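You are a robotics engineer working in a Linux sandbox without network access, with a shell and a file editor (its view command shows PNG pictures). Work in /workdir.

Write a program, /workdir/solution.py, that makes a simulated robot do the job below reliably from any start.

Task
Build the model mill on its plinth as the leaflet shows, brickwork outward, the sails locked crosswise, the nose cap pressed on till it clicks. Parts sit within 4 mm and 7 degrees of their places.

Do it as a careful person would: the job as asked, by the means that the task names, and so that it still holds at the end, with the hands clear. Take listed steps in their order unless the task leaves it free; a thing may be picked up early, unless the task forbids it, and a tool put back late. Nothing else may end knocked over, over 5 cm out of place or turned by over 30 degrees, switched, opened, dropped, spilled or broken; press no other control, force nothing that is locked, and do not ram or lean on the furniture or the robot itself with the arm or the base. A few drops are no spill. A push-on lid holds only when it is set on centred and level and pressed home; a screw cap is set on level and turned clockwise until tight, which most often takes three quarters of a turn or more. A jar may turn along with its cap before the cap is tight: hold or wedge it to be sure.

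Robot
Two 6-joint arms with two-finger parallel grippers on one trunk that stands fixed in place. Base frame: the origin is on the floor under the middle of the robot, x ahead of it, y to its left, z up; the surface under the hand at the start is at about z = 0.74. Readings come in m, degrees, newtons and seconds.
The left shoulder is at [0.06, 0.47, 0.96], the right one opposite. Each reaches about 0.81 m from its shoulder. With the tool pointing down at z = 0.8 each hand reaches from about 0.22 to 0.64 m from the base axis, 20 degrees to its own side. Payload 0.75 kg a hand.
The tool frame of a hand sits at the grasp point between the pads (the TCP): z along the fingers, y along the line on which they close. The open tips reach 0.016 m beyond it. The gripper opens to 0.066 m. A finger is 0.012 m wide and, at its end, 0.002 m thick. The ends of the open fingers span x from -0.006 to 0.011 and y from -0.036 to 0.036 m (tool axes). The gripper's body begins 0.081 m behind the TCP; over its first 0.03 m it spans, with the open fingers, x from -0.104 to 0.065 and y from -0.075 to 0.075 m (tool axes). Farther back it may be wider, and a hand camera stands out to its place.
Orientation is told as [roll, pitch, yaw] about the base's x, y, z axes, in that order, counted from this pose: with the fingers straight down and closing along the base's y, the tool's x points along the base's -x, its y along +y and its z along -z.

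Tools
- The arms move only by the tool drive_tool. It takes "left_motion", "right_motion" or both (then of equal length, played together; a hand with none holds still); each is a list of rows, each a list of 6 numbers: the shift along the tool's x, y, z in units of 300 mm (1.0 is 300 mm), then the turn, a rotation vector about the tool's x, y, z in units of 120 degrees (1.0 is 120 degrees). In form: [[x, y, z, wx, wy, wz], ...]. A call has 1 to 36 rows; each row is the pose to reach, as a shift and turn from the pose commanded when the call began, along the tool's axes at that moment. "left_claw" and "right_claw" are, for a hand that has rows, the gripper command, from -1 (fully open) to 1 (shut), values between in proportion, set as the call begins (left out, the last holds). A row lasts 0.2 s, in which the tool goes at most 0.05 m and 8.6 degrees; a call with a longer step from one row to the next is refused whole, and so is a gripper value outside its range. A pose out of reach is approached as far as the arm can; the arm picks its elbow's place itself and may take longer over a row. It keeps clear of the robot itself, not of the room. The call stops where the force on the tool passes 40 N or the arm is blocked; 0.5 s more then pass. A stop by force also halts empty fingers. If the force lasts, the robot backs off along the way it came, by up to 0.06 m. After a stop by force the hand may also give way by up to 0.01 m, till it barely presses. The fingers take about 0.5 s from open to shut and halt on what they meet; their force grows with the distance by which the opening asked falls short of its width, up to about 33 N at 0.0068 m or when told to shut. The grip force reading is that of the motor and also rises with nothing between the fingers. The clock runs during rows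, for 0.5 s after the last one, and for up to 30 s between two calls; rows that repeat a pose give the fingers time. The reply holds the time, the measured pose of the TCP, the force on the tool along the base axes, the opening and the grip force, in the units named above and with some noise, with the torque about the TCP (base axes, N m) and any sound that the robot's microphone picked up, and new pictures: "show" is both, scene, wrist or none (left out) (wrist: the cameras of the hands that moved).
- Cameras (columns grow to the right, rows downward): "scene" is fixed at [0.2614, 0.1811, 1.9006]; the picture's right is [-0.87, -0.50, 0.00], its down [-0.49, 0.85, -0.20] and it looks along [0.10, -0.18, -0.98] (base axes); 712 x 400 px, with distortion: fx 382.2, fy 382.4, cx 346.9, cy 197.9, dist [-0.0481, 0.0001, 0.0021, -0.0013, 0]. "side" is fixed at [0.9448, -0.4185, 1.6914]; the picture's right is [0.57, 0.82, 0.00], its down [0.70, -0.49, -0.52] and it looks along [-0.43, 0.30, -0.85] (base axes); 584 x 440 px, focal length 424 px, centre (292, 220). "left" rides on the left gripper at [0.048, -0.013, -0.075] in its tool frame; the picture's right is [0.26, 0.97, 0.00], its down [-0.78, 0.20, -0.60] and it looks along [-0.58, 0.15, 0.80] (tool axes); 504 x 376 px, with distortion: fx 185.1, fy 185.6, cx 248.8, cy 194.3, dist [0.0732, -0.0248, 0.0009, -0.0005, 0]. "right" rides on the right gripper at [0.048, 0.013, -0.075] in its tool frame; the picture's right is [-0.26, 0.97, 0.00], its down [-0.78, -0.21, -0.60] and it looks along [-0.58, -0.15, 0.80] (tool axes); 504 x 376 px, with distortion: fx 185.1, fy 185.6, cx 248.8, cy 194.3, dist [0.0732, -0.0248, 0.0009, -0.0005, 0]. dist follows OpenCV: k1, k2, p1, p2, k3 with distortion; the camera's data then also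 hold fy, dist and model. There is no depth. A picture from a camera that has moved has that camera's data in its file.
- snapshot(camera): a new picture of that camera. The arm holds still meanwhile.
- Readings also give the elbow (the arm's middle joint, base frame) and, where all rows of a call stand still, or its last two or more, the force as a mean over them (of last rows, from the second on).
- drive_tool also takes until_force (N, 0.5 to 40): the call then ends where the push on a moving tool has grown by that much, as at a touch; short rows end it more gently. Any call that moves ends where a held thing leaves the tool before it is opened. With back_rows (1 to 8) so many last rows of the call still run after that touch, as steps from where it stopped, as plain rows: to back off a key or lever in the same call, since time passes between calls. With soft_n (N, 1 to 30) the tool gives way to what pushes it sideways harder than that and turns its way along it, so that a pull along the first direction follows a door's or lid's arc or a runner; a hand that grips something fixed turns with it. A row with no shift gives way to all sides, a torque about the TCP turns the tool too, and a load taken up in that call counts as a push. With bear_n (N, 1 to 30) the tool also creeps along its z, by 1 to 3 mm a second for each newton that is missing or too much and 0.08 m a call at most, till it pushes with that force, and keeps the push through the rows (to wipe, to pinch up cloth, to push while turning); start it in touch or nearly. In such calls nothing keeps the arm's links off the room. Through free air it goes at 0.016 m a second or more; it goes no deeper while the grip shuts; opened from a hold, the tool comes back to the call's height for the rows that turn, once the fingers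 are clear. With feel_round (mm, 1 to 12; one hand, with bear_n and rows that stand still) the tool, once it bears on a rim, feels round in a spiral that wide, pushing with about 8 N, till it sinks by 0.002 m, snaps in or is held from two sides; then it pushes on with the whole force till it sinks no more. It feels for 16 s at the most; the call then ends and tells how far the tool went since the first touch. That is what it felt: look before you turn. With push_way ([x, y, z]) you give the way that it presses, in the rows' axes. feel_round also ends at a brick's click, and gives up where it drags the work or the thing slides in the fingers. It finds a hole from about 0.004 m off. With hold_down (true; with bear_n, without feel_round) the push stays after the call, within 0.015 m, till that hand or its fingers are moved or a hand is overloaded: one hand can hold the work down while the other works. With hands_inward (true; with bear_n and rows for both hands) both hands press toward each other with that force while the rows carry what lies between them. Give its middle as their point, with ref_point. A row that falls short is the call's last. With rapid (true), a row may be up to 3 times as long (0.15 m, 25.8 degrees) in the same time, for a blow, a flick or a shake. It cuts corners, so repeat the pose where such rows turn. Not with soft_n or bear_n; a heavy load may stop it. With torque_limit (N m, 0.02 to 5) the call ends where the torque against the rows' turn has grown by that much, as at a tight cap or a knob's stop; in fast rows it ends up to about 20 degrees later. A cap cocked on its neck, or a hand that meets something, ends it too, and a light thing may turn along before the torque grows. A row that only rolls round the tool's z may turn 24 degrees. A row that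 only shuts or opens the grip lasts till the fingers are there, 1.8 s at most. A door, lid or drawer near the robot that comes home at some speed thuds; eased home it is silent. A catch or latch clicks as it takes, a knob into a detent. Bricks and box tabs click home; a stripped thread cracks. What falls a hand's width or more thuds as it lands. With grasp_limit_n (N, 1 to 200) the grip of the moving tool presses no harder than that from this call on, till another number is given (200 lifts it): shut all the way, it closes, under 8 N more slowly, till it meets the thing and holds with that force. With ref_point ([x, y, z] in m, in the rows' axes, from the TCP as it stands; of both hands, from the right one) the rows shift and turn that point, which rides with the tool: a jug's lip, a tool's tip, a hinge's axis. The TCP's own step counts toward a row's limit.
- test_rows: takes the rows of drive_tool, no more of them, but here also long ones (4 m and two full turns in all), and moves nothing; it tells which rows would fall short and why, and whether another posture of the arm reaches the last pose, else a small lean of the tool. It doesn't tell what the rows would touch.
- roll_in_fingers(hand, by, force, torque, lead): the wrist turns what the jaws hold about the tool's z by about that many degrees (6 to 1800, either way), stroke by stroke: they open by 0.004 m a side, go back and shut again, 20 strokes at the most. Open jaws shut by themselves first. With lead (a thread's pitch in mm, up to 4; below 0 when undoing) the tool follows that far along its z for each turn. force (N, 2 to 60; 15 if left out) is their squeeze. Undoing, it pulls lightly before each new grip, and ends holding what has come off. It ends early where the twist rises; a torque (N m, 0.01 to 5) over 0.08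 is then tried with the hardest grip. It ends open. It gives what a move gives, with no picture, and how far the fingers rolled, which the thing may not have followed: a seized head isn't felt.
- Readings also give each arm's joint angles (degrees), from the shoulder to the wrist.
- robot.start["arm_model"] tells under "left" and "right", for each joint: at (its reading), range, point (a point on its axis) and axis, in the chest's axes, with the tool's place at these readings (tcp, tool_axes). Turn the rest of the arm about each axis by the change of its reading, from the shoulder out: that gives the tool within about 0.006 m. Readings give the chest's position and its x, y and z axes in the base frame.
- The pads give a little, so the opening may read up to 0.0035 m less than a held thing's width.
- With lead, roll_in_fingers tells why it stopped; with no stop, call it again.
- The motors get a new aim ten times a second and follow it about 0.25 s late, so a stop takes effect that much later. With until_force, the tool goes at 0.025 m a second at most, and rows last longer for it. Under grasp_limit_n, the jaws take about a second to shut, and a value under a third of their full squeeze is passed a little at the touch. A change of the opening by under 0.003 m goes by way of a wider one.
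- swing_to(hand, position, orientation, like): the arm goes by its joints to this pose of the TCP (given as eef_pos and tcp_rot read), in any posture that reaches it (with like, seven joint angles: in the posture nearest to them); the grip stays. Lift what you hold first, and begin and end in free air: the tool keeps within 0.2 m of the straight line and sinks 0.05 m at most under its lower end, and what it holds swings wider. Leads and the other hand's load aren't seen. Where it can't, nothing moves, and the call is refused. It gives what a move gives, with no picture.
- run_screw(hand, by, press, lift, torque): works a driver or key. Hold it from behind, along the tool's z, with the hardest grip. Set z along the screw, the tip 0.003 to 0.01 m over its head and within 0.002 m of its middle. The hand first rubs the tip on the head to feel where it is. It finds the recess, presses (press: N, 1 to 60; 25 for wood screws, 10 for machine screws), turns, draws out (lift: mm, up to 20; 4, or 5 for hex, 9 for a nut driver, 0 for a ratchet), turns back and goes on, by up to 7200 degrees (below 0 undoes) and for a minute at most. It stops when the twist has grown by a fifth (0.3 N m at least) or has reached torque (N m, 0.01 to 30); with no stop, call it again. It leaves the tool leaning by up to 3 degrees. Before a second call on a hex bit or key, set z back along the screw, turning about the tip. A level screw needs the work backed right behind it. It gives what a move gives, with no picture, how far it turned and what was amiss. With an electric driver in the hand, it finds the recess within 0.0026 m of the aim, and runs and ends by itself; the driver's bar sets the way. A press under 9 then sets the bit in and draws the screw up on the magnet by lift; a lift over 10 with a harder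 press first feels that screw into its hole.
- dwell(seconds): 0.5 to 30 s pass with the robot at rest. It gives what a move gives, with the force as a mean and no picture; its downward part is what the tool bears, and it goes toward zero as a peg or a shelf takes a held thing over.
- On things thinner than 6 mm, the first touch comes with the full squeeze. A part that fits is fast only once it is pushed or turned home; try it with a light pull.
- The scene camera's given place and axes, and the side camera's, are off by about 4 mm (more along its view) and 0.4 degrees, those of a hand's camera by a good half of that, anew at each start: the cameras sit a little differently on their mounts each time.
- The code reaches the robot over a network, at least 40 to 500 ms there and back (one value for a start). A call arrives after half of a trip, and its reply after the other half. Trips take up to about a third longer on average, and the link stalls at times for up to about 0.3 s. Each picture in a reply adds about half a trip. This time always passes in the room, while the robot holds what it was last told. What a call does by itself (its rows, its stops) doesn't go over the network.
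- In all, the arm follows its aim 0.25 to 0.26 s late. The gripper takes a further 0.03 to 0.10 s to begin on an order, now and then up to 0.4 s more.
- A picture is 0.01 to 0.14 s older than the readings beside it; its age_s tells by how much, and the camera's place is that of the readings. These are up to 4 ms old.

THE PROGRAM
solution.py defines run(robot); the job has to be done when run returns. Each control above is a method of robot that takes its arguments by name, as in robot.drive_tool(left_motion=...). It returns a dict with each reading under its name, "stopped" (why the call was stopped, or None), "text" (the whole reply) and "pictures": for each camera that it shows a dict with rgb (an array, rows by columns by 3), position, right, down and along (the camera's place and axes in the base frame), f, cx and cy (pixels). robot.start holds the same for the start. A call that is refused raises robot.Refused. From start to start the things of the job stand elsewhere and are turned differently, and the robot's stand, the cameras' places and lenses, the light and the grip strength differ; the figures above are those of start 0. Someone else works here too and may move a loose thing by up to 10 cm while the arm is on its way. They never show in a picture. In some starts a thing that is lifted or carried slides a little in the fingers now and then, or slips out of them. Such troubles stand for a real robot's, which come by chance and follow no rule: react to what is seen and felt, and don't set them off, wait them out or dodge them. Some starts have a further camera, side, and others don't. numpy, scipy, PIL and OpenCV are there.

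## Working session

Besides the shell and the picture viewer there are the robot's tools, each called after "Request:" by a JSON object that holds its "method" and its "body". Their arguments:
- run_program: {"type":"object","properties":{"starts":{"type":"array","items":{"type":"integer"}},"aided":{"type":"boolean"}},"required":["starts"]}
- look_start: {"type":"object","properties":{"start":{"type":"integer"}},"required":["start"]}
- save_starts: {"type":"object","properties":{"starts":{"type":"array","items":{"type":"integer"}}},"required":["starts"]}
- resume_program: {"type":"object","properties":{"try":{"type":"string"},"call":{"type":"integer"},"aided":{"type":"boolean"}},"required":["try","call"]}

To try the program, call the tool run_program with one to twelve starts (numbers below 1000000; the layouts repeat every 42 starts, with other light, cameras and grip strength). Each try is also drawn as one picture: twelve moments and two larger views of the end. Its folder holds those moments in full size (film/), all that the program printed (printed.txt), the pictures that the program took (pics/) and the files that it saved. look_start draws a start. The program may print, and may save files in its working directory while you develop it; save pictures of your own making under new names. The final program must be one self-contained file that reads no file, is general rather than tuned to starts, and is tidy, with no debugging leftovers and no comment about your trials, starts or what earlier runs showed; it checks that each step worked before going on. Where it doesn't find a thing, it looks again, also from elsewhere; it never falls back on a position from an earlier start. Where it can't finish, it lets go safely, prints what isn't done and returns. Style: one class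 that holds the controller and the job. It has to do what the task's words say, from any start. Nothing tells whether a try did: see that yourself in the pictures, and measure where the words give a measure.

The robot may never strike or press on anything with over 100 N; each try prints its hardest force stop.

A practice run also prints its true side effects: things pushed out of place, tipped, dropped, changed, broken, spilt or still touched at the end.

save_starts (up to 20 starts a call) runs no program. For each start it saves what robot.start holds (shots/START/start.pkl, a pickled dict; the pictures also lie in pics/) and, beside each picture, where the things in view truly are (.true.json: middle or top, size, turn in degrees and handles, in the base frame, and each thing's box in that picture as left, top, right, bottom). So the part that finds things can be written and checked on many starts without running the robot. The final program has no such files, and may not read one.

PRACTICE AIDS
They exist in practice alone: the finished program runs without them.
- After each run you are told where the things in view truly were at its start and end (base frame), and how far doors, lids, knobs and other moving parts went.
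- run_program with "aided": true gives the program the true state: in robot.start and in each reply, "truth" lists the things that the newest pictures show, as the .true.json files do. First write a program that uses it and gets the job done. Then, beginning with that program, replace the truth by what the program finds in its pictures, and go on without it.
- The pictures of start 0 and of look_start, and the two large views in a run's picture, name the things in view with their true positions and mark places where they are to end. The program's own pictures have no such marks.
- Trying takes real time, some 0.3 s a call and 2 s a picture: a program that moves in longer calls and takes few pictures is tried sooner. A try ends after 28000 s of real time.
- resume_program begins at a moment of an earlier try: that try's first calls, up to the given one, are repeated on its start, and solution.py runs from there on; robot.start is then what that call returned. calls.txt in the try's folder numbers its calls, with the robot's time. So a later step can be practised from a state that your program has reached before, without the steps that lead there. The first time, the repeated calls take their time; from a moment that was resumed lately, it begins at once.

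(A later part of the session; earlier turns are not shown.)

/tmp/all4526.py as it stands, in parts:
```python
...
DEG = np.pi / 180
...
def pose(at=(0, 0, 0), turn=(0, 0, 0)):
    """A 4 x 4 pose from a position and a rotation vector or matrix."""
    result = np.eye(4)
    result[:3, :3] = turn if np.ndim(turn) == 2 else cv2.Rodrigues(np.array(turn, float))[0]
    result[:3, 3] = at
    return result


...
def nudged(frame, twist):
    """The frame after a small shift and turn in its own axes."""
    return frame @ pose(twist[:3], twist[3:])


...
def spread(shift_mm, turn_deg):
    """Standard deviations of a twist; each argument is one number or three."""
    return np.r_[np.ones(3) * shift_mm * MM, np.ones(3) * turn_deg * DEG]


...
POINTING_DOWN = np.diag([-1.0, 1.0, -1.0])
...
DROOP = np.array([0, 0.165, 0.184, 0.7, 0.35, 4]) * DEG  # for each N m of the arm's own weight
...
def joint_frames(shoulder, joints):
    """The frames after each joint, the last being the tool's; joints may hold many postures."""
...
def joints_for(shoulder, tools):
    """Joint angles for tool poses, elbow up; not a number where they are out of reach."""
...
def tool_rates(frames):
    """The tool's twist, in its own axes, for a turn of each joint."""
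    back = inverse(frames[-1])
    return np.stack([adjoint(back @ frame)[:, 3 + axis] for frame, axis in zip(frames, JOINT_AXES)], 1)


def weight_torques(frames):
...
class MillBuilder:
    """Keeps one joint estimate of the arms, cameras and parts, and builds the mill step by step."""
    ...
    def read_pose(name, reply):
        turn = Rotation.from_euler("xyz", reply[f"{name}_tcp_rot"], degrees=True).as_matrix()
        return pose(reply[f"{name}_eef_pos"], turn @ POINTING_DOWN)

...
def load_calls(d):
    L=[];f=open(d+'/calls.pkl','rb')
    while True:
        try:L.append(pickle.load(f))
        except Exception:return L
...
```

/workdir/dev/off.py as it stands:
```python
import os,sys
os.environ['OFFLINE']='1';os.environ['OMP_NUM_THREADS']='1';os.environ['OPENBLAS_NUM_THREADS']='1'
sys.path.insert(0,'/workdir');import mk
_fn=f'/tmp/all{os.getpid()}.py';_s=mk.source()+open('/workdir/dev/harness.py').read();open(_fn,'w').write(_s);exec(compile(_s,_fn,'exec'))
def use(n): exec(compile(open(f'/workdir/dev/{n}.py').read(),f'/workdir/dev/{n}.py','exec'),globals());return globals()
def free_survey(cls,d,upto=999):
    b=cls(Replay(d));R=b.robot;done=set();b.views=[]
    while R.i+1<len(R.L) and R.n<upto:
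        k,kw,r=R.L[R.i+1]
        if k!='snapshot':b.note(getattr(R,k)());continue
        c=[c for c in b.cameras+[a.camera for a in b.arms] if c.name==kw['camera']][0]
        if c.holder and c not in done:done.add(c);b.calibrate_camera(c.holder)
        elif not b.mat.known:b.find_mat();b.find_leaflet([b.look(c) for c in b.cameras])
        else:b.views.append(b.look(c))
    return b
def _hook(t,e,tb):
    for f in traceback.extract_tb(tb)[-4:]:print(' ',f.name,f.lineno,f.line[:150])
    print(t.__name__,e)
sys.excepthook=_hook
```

```bash
cd /workdir; python3 - <<'E'
import sys;sys.path.insert(0,'/workdir/dev')
from off import *
L=load_calls('runs/017_start513');sh=np.array([.06,.47,.96]);C=None
for n,(k,kw,r) in enumerate(L[:-1]):
    if k=='swing_to' and kw['hand']=='left':C=pose(kw['position'],Rotation.from_euler('xyz',kw['orientation'],degrees=True).as_matrix()@POINTING_DOWN)
    if 'left_motion' in kw:C=nudged(C,np.array(kw['left_motion'][-1])*spread(300,120))
    if n<6 or n in range(10,13):continue
    q=joints_for(sh,MillBuilder.read_pose('left',r));fr=joint_frames(sh,q);Rm=fr[-1][:3,:3]
    tau=np.r_[r['left_wrist_force']@Rm,r['left_torque']@Rm]@tool_rates(fr)
    print(n,'cmd-q',((joints_for(sh,C)-q+DROOP*weight_torques(fr))/DEG).round(2),'tau',tau.round(2))
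E
```

```text
6 cmd-q [-0.39  0.56 -0.26 -0.26 -0.19  0.09] tau [-0.06  0.73  2.43  0.26  1.61 -0.05]
7 cmd-q [ 0.02  0.23 -0.27 -0.09  0.21 -0.23] tau [-0.47  1.56  2.38  0.19  1.68 -0.02]
8 cmd-q [ 0.02  0.3  -0.38 -0.03  0.36 -0.33] tau [-0.58  0.98  2.    0.11  1.58  0.01]
9 cmd-q [ 0.02  0.3  -0.31 -0.04  0.3  -0.31] tau [0.15 0.21 0.33 0.05 0.24 0.02]
13 cmd-q [ 0.03  0.25 -0.15 -0.07  0.2  -0.24] tau [0.18 0.35 0.38 0.12 0.23 0.06]
14 cmd-q [ 0.06  0.31 -0.25 -0.12  0.33 -0.27] tau [-0.22  0.46  0.23  0.    0.05  0.07]
15 cmd-q [ 0.06  0.3  -0.23 -0.12  0.31 -0.26] tau [-0.    0.05  0.01 -0.02  0.02  0.01]
16 cmd-q [ 0.05  0.28 -0.19 -0.12  0.29 -0.26] tau [0.28 0.84 0.59 0.17 0.2  0.04]
17 cmd-q [ 0.06  0.29 -0.21 -0.12  0.3  -0.26] tau [-0.05  0.04  0.16  0.01  0.2   0.04]
18 cmd-q [ 0.06  0.32 -0.25 -0.12  0.31 -0.26] tau [-0.45  0.97  1.78  0.14  1.33  0.02]
19 cmd-q [ 0.06  0.35 -0.26 -0.12  0.3  -0.26] tau [-1.19  1.14  2.   -0.    1.51 -0.  ]
20 cmd-q [ 0.02  0.41 -0.39  0.    0.39 -0.36] tau [-0.69  0.91  1.54  0.07  1.14  0.02]
21 cmd-q [ 0.03  0.42 -0.35 -0.01  0.35 -0.33] tau [-0.36  0.57  1.35  0.09  1.08  0.  ]
22 cmd-q [ 0.03  0.45 -0.39 -0.01  0.35 -0.34] tau [0.06 0.91 1.31 0.22 0.87 0.01]
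23 cmd-q [ 0.04  0.53 -0.52 -0.05  0.48 -0.39] tau [0.21 0.4  1.12 0.24 0.91 0.04]
24 cmd-q [ 0.04  0.54 -0.52 -0.05  0.47 -0.38] tau [-0.73 -0.02  0.86 -0.1   0.93 -0.01]
25 cmd-q [ 0.04  0.59 -0.6  -0.05  0.51 -0.4 ] tau [-0.83  1.11  2.13  0.11  1.66  0.06]
26 cmd-q [ 0.04  0.54 -0.48 -0.06  0.44 -0.36] tau [-0.07  0.65  1.73  0.23  1.45  0.02]
27 cmd-q [ 0.04  0.51 -0.39 -0.07  0.38 -0.34] tau [-0.22  1.11  1.93  0.19  1.42 -0.02]
28 cmd-q [ 0.04  0.47 -0.28 -0.08  0.33 -0.31] tau [-0.84  1.03  1.84  0.07  1.41  0.05]
29 cmd-q [ 0.03  0.44 -0.22 -0.09  0.29 -0.3 ] tau [-0.55  0.81  1.47  0.07  1.13  0.  ]
30 cmd-q [ 0.03  0.93 -0.61 -0.    0.3  -0.58] tau [-0.86  0.88  2.99  0.22  2.67  0.06]
31 cmd-q [ 0.02  0.6  -0.01 -0.1   0.1  -0.36] tau [-1.16  1.43  3.02  0.13  2.48  0.05]
32 cmd-q [ 0.01  0.92 -0.58 -0.    0.27 -0.59] tau [-1.71  1.49  3.04  0.    2.48  0.07]
33 cmd-q [ 0.01  0.81 -0.35 -0.02  0.17 -0.54] tau [-0.64  1.63  3.34  0.39  2.67  0.09]
34 cmd-q [ 0.01  0.87 -0.37 -0.03  0.13 -0.51] tau [-1.65  1.55  3.29  0.08  2.71  0.09]
35 cmd-q [ 0.01  1.05 -0.75  0.01  0.3  -0.6 ] tau [-0.78  0.97  2.93  0.21  2.56  0.07]
36 cmd-q [ 0.03  0.98 -0.78  0.02  0.41 -0.64] tau [-1.1   1.43  3.18  0.17  2.61  0.07]
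37 cmd-q [ 0.03  1.14 -1.03  0.04  0.49 -0.68] tau [-0.61  0.62  2.7   0.25  2.49  0.09]
38 cmd-q [ 0.04 -0.58 -0.02 -0.14  0.33 -0.09] tau [ 1.73 -0.86 -3.13  0.02 -2.79 -0.06]
39 cmd-q [ 0.01  1.16 -1.21  0.08  0.62 -0.77] tau [-1.23  1.07  2.72  0.07  2.31  0.06]
40 cmd-q [ 0.05 -0.57  0.48 -0.2   0.02 -0.06] tau [ 1.08 -0.79 -2.58 -0.06 -2.26 -0.04]
41 cmd-q [ 0.02  1.12 -1.1   0.06  0.56 -0.72] tau [-1.21  1.41  3.    0.13  2.42  0.07]
42 cmd-q [ 0.04 -0.54  0.09 -0.22  0.27 -0.06] tau [ 1.34 -0.49 -2.69 -0.   -2.51 -0.06]
43 cmd-q [ 0.    1.01 -0.96  0.06  0.54 -0.73] tau [-0.58  1.34  2.99  0.27  2.43  0.05]
44 cmd-q [ 0.07 -0.67  0.16 -0.27  0.21  0.02] tau [ 1.23 -0.43 -2.82 -0.05 -2.69 -0.09]
45 cmd-q [-0.01  0.87 -0.63 -0.02  0.39 -0.55] tau [-0.82  0.99  2.86  0.22  2.51  0.08]
46 cmd-q [-0.02  0.85 -0.56 -0.02  0.35 -0.54] tau [-0.67  1.02  2.69  0.19  2.31  0.07]
47 cmd-q [-0.01  0.83 -0.5  -0.03  0.32 -0.52] tau [-1.14  1.4   2.77  0.13  2.21  0.08]
48 cmd-q [-0.01  0.78 -0.39 -0.05  0.27 -0.49] tau [-0.73  1.27  2.6   0.2   2.08  0.04]
49 cmd-q [-0.02  0.75 -0.35 -0.05  0.25 -0.49] tau [-0.95  0.81  2.35  0.09  2.07  0.03]
```

```bash
cd /workdir; ls; wc -l src/*.py dev/*.py
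```

```text
dev
ed.py
mk.py
pics
runs
shots
solution.py
src
start0
state0073.pkl
state0113.pkl
tmp
   274 src/a_geometry.py
   180 src/b_models.py
   217 src/c_pictures.py
   190 src/d_arm.py
   237 src/e_estimate.py
   187 src/f_motion.py
   189 src/g_search.py
   125 src/h_plan.py
   181 src/i_job.py
     4 src/z_end.py
   206 dev/a_old.py
    66 dev/arm.py
    82 dev/ba.py
    32 dev/ba0.py
    12 dev/c.py
   130 dev/c_old.py
    27 dev/devcls.py
   101 dev/dims.py
     5 dev/dump.py
     7 dev/exp_first.py
    20 dev/exp_noise.py
    10 dev/exp_survey.py
    67 dev/expl.py
    47 dev/fing.py
    70 dev/harness.py
    61 dev/kin.py
    15 dev/m.py
    19 dev/off.py
    17 dev/show.py
     8 dev/z.py
  2786 total
```

```bash
cd /workdir; cat src/a_geometry.py src/b_models.py
```

```text
"""Builds the model mill with two arms, guided by matching models of the parts to the pictures."""
import contextlib
import itertools

import cv2
import numpy as np
from scipy.spatial import ConvexHull
from scipy.spatial.transform import Rotation

MM = 0.001
DEG = np.pi / 180
X, Y, Z = np.eye(3)


class Record:
    """A bundle of named values."""

    def __init__(self, **values):
        vars(self).update(values)


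# ---------------------------------------------------------------- poses

def rotation(vector):
    return Rotation.from_rotvec(vector).as_matrix()


def pose(at=(0, 0, 0), turn=(0, 0, 0)):
    """A 4 x 4 pose from a position and a rotation vector or matrix."""
    result = np.eye(4)
    result[:3, :3] = turn if np.ndim(turn) == 2 else cv2.Rodrigues(np.array(turn, float))[0]
    result[:3, 3] = at
    return result


def place(x=0, y=0, z=0, yaw=0):
    """A pose from millimetres and degrees."""
    return pose(np.array([x, y, z]) * MM, Z * yaw * DEG)


def inverse(frame):
    return pose(-frame[:3, 3] @ frame[:3, :3], frame[:3, :3].T)


def carry(frame, points):
    return points @ frame[:3, :3].T + frame[:3, 3]


def carry_each(frames, points):
    return points @ np.swapaxes(frames[..., :3, :3], -1, -2) + frames[..., None, :3, 3]


def shifted(frames, by):
    frames = frames.copy()
    frames[..., :3, 3] += by
    return frames


def nudged(frame, twist):
    """The frame after a small shift and turn in its own axes."""
    return frame @ pose(twist[:3], twist[3:])


def twist_between(start, end):
    step = inverse(start) @ end
    return np.r_[step[:3, 3], Rotation.from_matrix(step[:3, :3]).as_rotvec()]


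def apart(first, second):
    """Distance and angle between two poses."""
    twist = twist_between(first, second)
    return np.linalg.norm(twist[:3]), np.linalg.norm(twist[3:])


def adjoint(frame):
    """Maps a twist in the frame's axes to one in its parent's."""
    x, y, z = frame[:3, 3]
    result = np.zeros((6, 6))
    result[:3, :3] = result[3:, 3:] = frame[:3, :3]
    result[:3, 3:] = np.array([[0, -z, y], [z, 0, -x], [-y, x, 0]]) @ frame[:3, :3]
    return result


def unit(vectors):
    return vectors / np.maximum(np.linalg.norm(vectors, axis=-1, keepdims=True), 1e-12)


def turn_onto(start, end):
    """The least rotation that takes one direction onto another."""
    axis = np.cross(start, end)
    if np.linalg.norm(axis) < 1e-9:
        return np.eye(3) if start @ end > 0 else rotation(unit(np.cross(start, [0.001, 1, 0.002])) * np.pi)
    return rotation(unit(axis) * np.arctan2(np.linalg.norm(axis), start @ end))


def frames_of(at, y, z):
    """Poses at the given places with the given z axes, and y axes as near to the given ones as can be."""
    at, y, z = np.broadcast_arrays(at, y, unit(z))
    x = unit(np.cross(y, z))
    frames = np.zeros(at.shape[:-1] + (4, 4))
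    frames[..., :3, :] = np.stack([x, np.cross(z, x), z, at], -1)
    frames[..., 3, 3] = 1
    return frames


def level_grid(xs, ys, pitch):
    x, y = np.meshgrid(*(np.arange(low, high + pitch / 2, pitch) for low, high in (xs, ys)), indexing="ij")
    return np.stack([x, y, 0 * x], -1)


def spread(shift_mm, turn_deg):
    """Standard deviations of a twist; each argument is one number or three."""
    return np.r_[np.ones(3) * shift_mm * MM, np.ones(3) * turn_deg * DEG]


# ---------------------------------------------------------------- shapes (given in millimetres)

SHARP, ROUND, DRAWN = range(3)


def span(extent):
    return extent if np.ndim(extent) else (-extent / 2, extent / 2)


def box(x, y, z):
    """Corners of a box; each extent is a (low, high) pair or a centred length."""
    return np.array(list(itertools.product(span(x), span(y), span(z))), float)


def prism(outline, axis, extent):
    return np.vstack([np.insert(np.array(outline, float), axis, end, axis=1) for end in span(extent)])


def circle(across, z, sides=16):
    angles = (np.arange(sides) + 0.5) * 2 * np.pi / sides
    radius = across / 2 / np.cos(np.pi / sides)
    return np.c_[radius * np.cos(angles), radius * np.sin(angles), np.full(sides, z)]


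def turned(*levels, sides=16):
    """Corners of a convex body of revolution from (width, height) levels."""
    return np.vstack([circle(across, z, sides) for across, z in levels])


def rectangle(first, second, axis, level):
    (a, b), (c, d) = span(first), span(second)
    return np.insert(np.array([[a, c], [b, c], [b, d], [a, d]], float), axis, level, axis=1)


def moved(points, x=0, y=0, yaw=0):
    return points @ rotation(Z * yaw * DEG).T + [x, y, 0]


def mirrored(half):
    return list(half) + [(-a, b) for a, b in half if a]


def hull_of(corners):
    """Face planes of a convex solid, and its edges as (corner, corner, normal, normal)."""
    hull = ConvexHull(corners)
    planes = hull.equations[np.unique(hull.equations.round(5) + 0.0, axis=0, return_index=True)[1]]
    edges = []
    for face, neighbours in enumerate(hull.neighbors):
        for other in neighbours[neighbours > face]:
            first, second = hull.equations[[face, other], :3]
            if first @ second < 0.9995:
                edges.append((*np.intersect1d(hull.simplices[face], hull.simplices[other]), first, second))
    return planes, edges, hull.simplices


def depth_outside(planes, points):
    """For each point, about how far it is outside the nearest solid (negative inside)."""
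    heights = points @ planes[..., :3].reshape(-1, 3).T + planes[..., 3].ravel()
    return heights.reshape(len(points), *planes.shape[:2]).max(2).min(1)


def skin_of(triangles, pitch):
    """Points that cover the triangles at about the given pitch."""
    points = []
    for a, b, c in triangles:
        count = int(max(np.linalg.norm(side) for side in (a - b, b - c, c - a)) / pitch * 1.5) + 1
        u, v = np.nonzero(np.add.outer(np.arange(count + 1), np.arange(count + 1)) <= count)
        points.append(a + np.outer(u / count, b - a) + np.outer(v / count, c - a))
    points = np.vstack(points)
    return points[np.unique(np.round(points / pitch), axis=0, return_index=True)[1]]


def shape(solids, marks=(), pitch=2.0):
    """A model from convex solids and from outlines (corners, outward normal) drawn on them."""
    corners, planes, lines, triangles = [], [], [], []
    for solid in solids:
        faces, edges, facets = hull_of(solid * MM)
        lines += [(a + len(corners), b + len(corners), n, m, ROUND if n @ m > 0.85 else SHARP) for a, b, n, m in edges]
        planes.append(faces)
        triangles += list(solid[facets] * MM)
        corners += list(solid * MM)
    solid_corners = np.array(corners)
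    for outline, normal in marks:
        ring = np.arange(len(outline)) + len(corners)
        lines += [(a, b, normal, normal, DRAWN) for a, b in zip(ring, np.roll(ring, 1))]
        corners += list(outline * MM)
    corners = np.array(corners)
    planes = np.array([np.resize(faces, (max(map(len, planes)), 4)) for faces in planes])
    start, end, first, second, kind = map(np.array, zip(*lines))
    length = np.linalg.norm(corners[end] - corners[start], axis=1)
    counts = np.maximum(np.round(length / (pitch * MM)), 1).astype(int)
    line = np.repeat(np.arange(len(lines)), counts)
    share = np.concatenate([(np.arange(count) + 0.5) / count for count in counts])[:, None]
    start, end, first, second, kind = start[line], end[line], first[line], second[line], kind[line]
    points = corners[start] * (1 - share) + corners[end] * share
    exposed = np.ones(len(points), bool)
    for normal, other in ((first, second), (second, first)):
        inward = unit(normal * np.sum(normal * other, 1, keepdims=True) - other)
        exposed &= depth_outside(planes, points + (0.2 * normal + 0.1 * inward) * MM) > 0
    keep = exposed | (kind == DRAWN)
    low, high = solid_corners.min(0), solid_corners.max(0)
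    centre = (low + high) / 2
    radius = np.linalg.norm(solid_corners - centre, axis=1).max()
    volumes = [ConvexHull(solid).volume for solid in solids]
    return Record(planes=planes, corners=solid_corners, centre=centre, radius=radius, low=low, high=high,
                  solids=[solid * MM for solid in solids], skin=skin_of(triangles, max(6 * MM, (ConvexHull(solid_corners).area / 200) ** 0.5)),
                  bounds=np.array([[solid.min(0), solid.max(0)] for solid in solids]) * MM,
                  balance=np.average([solid.mean(0) for solid in solids], 0, volumes) * MM,
                  points=points[keep], along=unit(corners[end] - corners[start])[keep],
                  step=(length / counts)[line][keep], first=first[keep], second=second[keep], kind=kind[keep])


def gaps_to(model, frame, balls, enough):
    """Distance from each ball (x, y, z, radius) to the model; beyond `enough` it is only a lower bound."""
    points = carry(inverse(frame), balls[:, :3])
    gaps = np.linalg.norm(points - np.clip(points, model.low, model.high), axis=1) - balls[:, 3]
    near = np.nonzero(gaps < enough)[0]
    points, radii, least = points[near], balls[near, 3], np.full(len(near), enough)
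    for planes, (low, high) in zip(model.planes, model.bounds) if len(near) else ():
        rough = np.linalg.norm(points - np.clip(points, low, high), axis=1)
        close = np.nonzero(rough - radii < least)[0]
        exact = (points[close] @ planes[:, :3].T + planes[:, 3]).max(1)
        exact = np.where(rough[close] > 0, np.maximum(exact, rough[close]), exact)
        least[close] = np.minimum(least[close], exact - radii[close])
    gaps[near] = least
    return gaps


def resting_turns(model, likenesses):
    """The turns in which the model can lie still on a flat surface."""
    hull = ConvexHull(model.corners)
    ups = []
    for normal, offset in zip(hull.equations[:, :3], hull.equations[:, 3]):
        foot = model.balance - normal * (normal @ model.balance + offset)
        slope = np.linalg.norm(np.cross(hull.equations[:, :3], normal), axis=1)
        steady = (hull.equations[:, :3] @ foot + hull.equations[:, 3] < slope * MM + 1e-7).all()
        if steady and all(-normal @ like[:3, :3] @ up < np.cos(12 * DEG) for up in ups for like in likenesses):
            ups.append(-normal)
    return [turn_onto(up, Z) for up in ups]


def hides(model, frame, eye, points):
    """Which of the points the model, at that pose, hides from the eye."""
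    back = inverse(frame)
    eye, points = carry(back, eye), carry(back, points)
    rays = points - eye
    with np.errstate(divide="ignore", invalid="ignore"):
        a, b = (model.low - eye) / rays, (model.high - eye) / rays
        near = np.nonzero(np.maximum(np.minimum(a, b).max(1), 0) < np.minimum(np.maximum(a, b).min(1), 1))[0]
        normals = model.planes[..., :3].reshape(-1, 3)
        heights = (normals @ eye + model.planes[..., 3].ravel() + 0.12 * MM).astype(np.float32)
        rates = (rays[near] @ normals.T).astype(np.float32)
        times = (-heights / rates).reshape(len(near), *model.planes.shape[:2])
    entering = rates.reshape(times.shape) < 0
    hidden = np.zeros(len(points), bool)
    hidden[near] = (np.where(entering, times, 0).max(2) < np.where(entering, 1, times).min(2)).any(1)
    return hidden


# ---------------------------------------------------------------- the kit (millimetres; a part goes in along its -z)

QUARTERS = (0, 90, 180, 270)
TABLE_HEIGHT, MAT_THICKNESS = 0.740, 0.011
MAT_HALF = np.array([0.170, 0.420])
PLINTH_ON_MAT = place(10, 0, 16)
TABLE_AREA = (-0.205, 0.33), (-0.57, 0.59)
SURVEY = (-150, 70), (150, 80), (180, 270), (170, 450), (0, 460), (20, 220), (-160, 200), (-160, 330), (-160, 460)
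SURROUNDINGS = [box((-220, 900), 1500, (-100, -11)), box((-1000, 900), (640, 900), (-100, 900))]
ROBOT_STAND = [box((-400, 150), 1400, (0, 850))]

# Ranges of log brightness, log red over green and log yellow over blue, relative to the mat.
COLOURS = {
    "green": ((-0.9, 0.5), (-0.65, -0.25), (0.10, 0.35)),
    "brown": ((-1.2, 0.2), (0.24, 0.45), (0.30, 0.62)),
    "black": ((-1.8, -0.45), (-0.03, 0.12), (-0.02, 0.15)),
    "white": ((-0.25, 1.2), (0.03, 0.11), (0.07, 0.19)),
    "red": ((-1.1, 0.5), (0.55, 1.30), (0.28, 0.72)),
    "beech": ((-0.7, 0.9), (0.11, 0.23), (0.24, 0.50)),
    "blue": ((-0.9, 0.4), (-0.50, -0.10), (-0.90, -0.30)),
    "yellow": ((-0.8, 0.5), (0.12, 0.32), (0.60, 1.50)),
    "orange": ((-0.9, 0.4), (0.38, 0.70), (0.55, 1.20)),
    "brick": ((-0.7, 0.3), (0.30, 0.80), (0.30, 0.75)),
}


def spins(count):
    return np.array([place(yaw=360 * k / count) for k in range(count)])


def fixture(solids, marks=(), colours=(), pitch=4.0, patches=()):
    return Record(**vars(shape(solids, marks, pitch)), colours=colours, patches=patches)


def part(solids, marks, colours, likenesses, gates, grips, patches=()):
    """Likenesses are the turns that leave the part looking the same. Gates are the heights over its seat at which
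    it has to be lined up. A grip is (point between the fingertips, line of closing, width, cost)."""
    model = fixture(solids, marks, colours, 1.5, patches)
    return Record(**vars(model), likenesses=likenesses, gates=np.array(gates) * MM, grips=grips, grasps=None,
                  rests=resting_turns(model, likenesses))


def peg(low, high):
    return np.vstack([box(24, 24, (low, high - 3)), box(21.8, 21.8, (low + 1, high))])


def mat_model():
    holders = [moved(box(51.8, 17.8, (0, 11.8)), -105, 170 + 50 * k, -30) for k in range(4)]
    holders += [moved(box(51.8, 16, (0, 8.8)), -95, -250 - 45 * k) for k in range(4)]
    holders += [moved(box(27.8, 42, (0, 12)), 135, 65), moved(box(17.8, 33.8, (0, 11)), 135, -40)]
    holders += [moved(box(20, 31.8, (0, 12)), -105, 385)]
    holders += [moved(box(29, 7.7, (0, 11.5)), 30, y) for y in (-255, -355)]
    pins = [moved(turned((5, 0), (5, 7), sides=6), x, y) for x, y in ((120, -305), (-124, 49))]
    stops = [moved(box((75.7, 85.3), 97, (0, 8)), 10, yaw=yaw) for yaw in QUARTERS]
    label = (-161, -147), 110
    return fixture([box(339.5, 839.5, (-11, 0)), box(*label, (-1, -0.5)), *holders, *pins, *stops], [(rectangle(*label, 2, 0.3), Z)])


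def leaflet_model():
    lean = rotation(-Y * 60 * DEG).T
    cells = [rectangle((low, low + 85), 404, 2, 0.3) for low in (12, 97, 182)]
    return fixture([box((0, 297), 420, (-4, 0)) @ lean], [(cell @ lean, Z @ lean) for cell in cells])


def plinth_model():
    posts = [moved(box((36.3, 43), (36.3, 43), (0, 47)), yaw=yaw) for yaw in QUARTERS]
    marks = [(moved(rectangle((35.8, 42.2), 40.7, 2, 0), yaw=yaw), Z) for yaw in QUARTERS]
    marks += [(rectangle((-64.3, -52.6), 20.7, 2, 0), Z), (rectangle((-74.7, -64.4), 30, 2, 0.2), Z)]
    return fixture([box(149.8, 149.8, (-15.8, 0)), *posts], marks, ("green", "black"), 1.5)


def wall_model(width, heights, colours):
    grips = [((x, 0, z), Y, 6, abs(x) / 25 + abs(z - 35) / 25) for x in (0, -21, 21) for z in (41, 20)]
    grips += [((x, 0, 24.7), Z, 49.4, 1) for x in (-28, 28)]
    patches = [(rectangle(52, (16, 42), 1, -3), -Y, ("brick",)), (rectangle(52, (16, 42), 1, 3), Y, ("beech",)),
               (rectangle(9, (21, 32), 1, -3), -Y, colours)]
    return part([box(71, 6, (0, 49.4)), box(40, 6, (-11.6, 0))], [(rectangle(width, heights, 1, -3), -Y)],
                ("beech", "brick"), spins(1), (47, 12), grips, patches)


def railing_model():
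    bars = [box(108, 4, (0, 3.5)), box(108, 4, (18.7, 23)), box(40, 4, (-9, 0))]
    posts = [moved(box(5, 4, (3.5, 18.7)), 12.87 * k) for k in range(-4, 5)]
    grips = [((12.87 * k, 0, 17), Y, 4, k / 3) for k in range(4)] + [((32, 0, 11.5), Z, 23, 1)]
    return part(bars + posts, [], ("white",), spins(2), (9,), grips)


def step_model():
    grips = [((5, 0, 7), Y, 32, 0), ((6, 0, 11), X, 16, 0.8), ((0, 0, 3.5), X, 28, 0.5), ((-6, 0, 3.5), Y, 32, 0.8)]
    solids = [box(28, 31.8, (0, 7)), box((-2, 14), 31.8, (7, 14)), np.vstack([box(11, 20, (-9, 0)), box(8.5, 17.5, (-11, -1))])]
    return part(solids, [], ("white",), spins(1), (11,), grips)


def deck_model():
    slots = [(moved(rectangle((56.9, 61.3), 40.9, 2, 0), yaw=yaw), Z) for yaw in QUARTERS]
    solids = [box(132, 132, (-7.8, 0)), peg(0, 18.1), box(70, 70, (-15.9, -7.8))]
    return part(solids, slots, ("brown",), spins(4), (8,), [((0, 0, 7.5), Y, 24, 0), ((50, 0, -3.9), Z, 8, 2)])


def storey_model(width, colour):
    window = rectangle(6.4, (13.5, 23.9), 0, 0)
    window[:, 0] = width / 2 - window[:, 2] * 3 / 37 + 0.3
    marks = [(moved(window, yaw=yaw), moved(X, yaw=yaw)) for yaw in QUARTERS]
    grips = [((0, 0, 44), Y, 24, 0), ((0, 0, 24), Y, width - 4, 1.5), ((0, 0, 24), unit(X + Y), width - 4, 1.5)]
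    solids = [turned((width - 0.2, 0), (width - 6, 36.9), sides=8), peg(36.9, 55)]
    return part(solids, marks, (colour,), spins(4), (18,), grips)


def head_model():
    shaft = turned((5.9, -27.9), (5.9, -81), (4, -83))[:, [2, 0, 1]] + Z * 22
    solids = [box((-27.9, 25.9), 39.8, (0, 31.9)), box((25.9, 69.8), 11.8, (12.1, 22.9)), shaft]
    marks = [(rectangle(24.7, 10.7, 2, 31.9), Z), (rectangle((43.6, 64.2), 4.7, 2, 22.9), Z)]
    grips = [((x, 0, 17), Y, 40, abs(x) / 30) for x in (0, -15, 14)] + [((38, 0, 17.5), Y, 12, 1.5), ((-20, 0, 16), Z, 32, 1)]
    return part(solids, marks, ("beech", "white"), spins(1), (18,), grips)


def roof_model():
    solids = [prism(mirrored([(22.9, 0), (22.9, 9.4), (14.8, 21.1), (0, 27.9)]), 0, 53.9), box(24, 10, (-11.2, 0))]
    grips = [((0, 0, 14), X, 54, 0.3), ((0, 12, 15), X, 54, 0.9), ((0, 0, 5), Y, 46, 0.3), ((16, 0, 5), Y, 46, 0.9)]
    return part(solids, [], ("blue",), spins(2), (11.5,), grips)


def fantail_model():
    blade = prism(mirrored([(12, 0), (18.4, 12), (18.4, 25.7), (7.7, 36.6)]), 1, 3.9)
    grips = [((0, 0, 24), Y, 4, 0), ((4, 0, 30), Y, 4, 0.4), ((10, 0, 17), Y, 4, 0.5), ((0, 0, 20), X, 37, 1)]
    return part([blade, box(20, 3.9, (-10.4, 0))], [], ("yellow",), spins(2), (10.5,), grips)


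def sail_model(hub_side, colour, gates):
    arm = np.vstack([box((8.4, 22.4), 15.9, 9.9), rectangle(5, 3.8, 0, 88)])
    cloth = box((27.5, 86.6), (2, 27), 2)
    solids = [arm, moved(arm, yaw=180), cloth, moved(cloth, yaw=180), box(16.8, 15.9, sorted((0, 5 * hub_side))),
              turned((15.6, 5 * hub_side), (15.6, 16.8 * hub_side))]
    marks = [(circle(6.8, 16.8 * hub_side), Z * hub_side), (circle(6.8, 0), -Z * hub_side)]
    grips = [((16, 0, 0), Y, 16, 0.2), ((0, 0, 5 * hub_side), Y, 16, 0), ((17, 0, 0), Z, 10, 1), ((38, 10.2, 0), Y, 34, 2)]
    bar, canvas = np.outer([-40, -28, -16, 16, 28, 40], X), np.outer([-70, -60, -45, 45, 60, 70], X + Y / 4)
    patches = [(points, side, paint) for points, paint in ((bar, (colour,)), (canvas, ("white", "beech"))) for side in (Z, -Z)]
    return part(solids, marks, (colour, "white", "beech", "brown"), spins(2), gates, grips, patches)


def ring_model():
    marks = [(circle(6.7, 11), Z), (circle(6.7, 0), -Z)]
    likenesses = np.vstack([spins(16), spins(16) @ pose(Z * 11 * MM, X * np.pi)])
    return part([turned((15.4, 0), (15.4, 11))], marks, ("orange",), likenesses, (55,), [((0, 0, 5.5), Y, 16, 0)])


def cap_model():
    solid = turned((17.4, 0), (17.4, 15.2), (13.2, 17), (6.3, 19))
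    return part([solid], [(circle(6.5, 0), -Z)], ("red",), spins(16), (10,), [((0, 0, 8.5), Y, 18, 0)])


def kit():
    """The parts in the leaflet's order: name, model, what it sits on, its seat there, and its holders on the mat."""
    window_wall, railing = wall_model(20.4, (15, 37), ("black", "white")), railing_model()
    wall_holders = [place(-105, 170 + 50 * k, 12.4, yaw) for k in range(4) for yaw in (-30, 150)]
    railing_holders = [place(-95, -250 - 45 * k, 9.7) for k in range(4)]

    def on_shaft(x, yaw=0):
        return pose(np.array([x, 0, 22]) * MM, -Y * 90 * DEG) @ place(yaw=yaw)

    return [
        *[(f"{side} window wall", window_wall, "plinth", place(yaw=yaw) @ place(y=-39), wall_holders)
          for side, yaw in (("back", 90), ("right", 0))],
        ("door wall", wall_model(21, (9.3, 42.2), ("blue",)), "plinth", place(-39, yaw=-90), wall_holders),
        ("left window wall", window_wall, "plinth", place(y=39, yaw=180), wall_holders),
        ("doorstep", step_model(), "plinth", place(-59), [place(-105, 385, 12, yaw) for yaw in (0, 180)]),
        ("deck", deck_model(), "plinth", place(z=57.4), []),
        *[(f"{side} railing", railing, "deck", place(yaw=yaw) @ place(y=-59.1), railing_holders)
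          for side, yaw in (("back", 90), ("left", 180), ("right", 0), ("front", 270))],
        ("wide storey", storey_model(58, "black"), "deck", place(), []),
        ("medium storey", storey_model(52, "white"), "wide storey", place(z=37), []),
        ("narrow storey", storey_model(46, "red"), "medium storey", place(z=37), []),
        ("head", head_model(), "narrow storey", place(z=37), []),
        ("fantail", fantail_model(), "head", place(53.9, 0, 23), [place(135, -40, 11.5, 90)]),
        ("roof", roof_model(), "head", place(z=32), [place(135, 65, 12.3, 90)]),
        ("ring", ring_model(), "head", on_shaft(-28), []),
        ("dark sail", sail_model(-1, "brown", (44,)), "head", on_shaft(-56, -45), []),
        ("light sail", sail_model(1, "beech", (27, 10)), "dark sail", place(yaw=90), [place(30, -305, 16.1, 90)]),
        ("nose cap", cap_model(), "head", on_shaft(-73), []),
    ]
```

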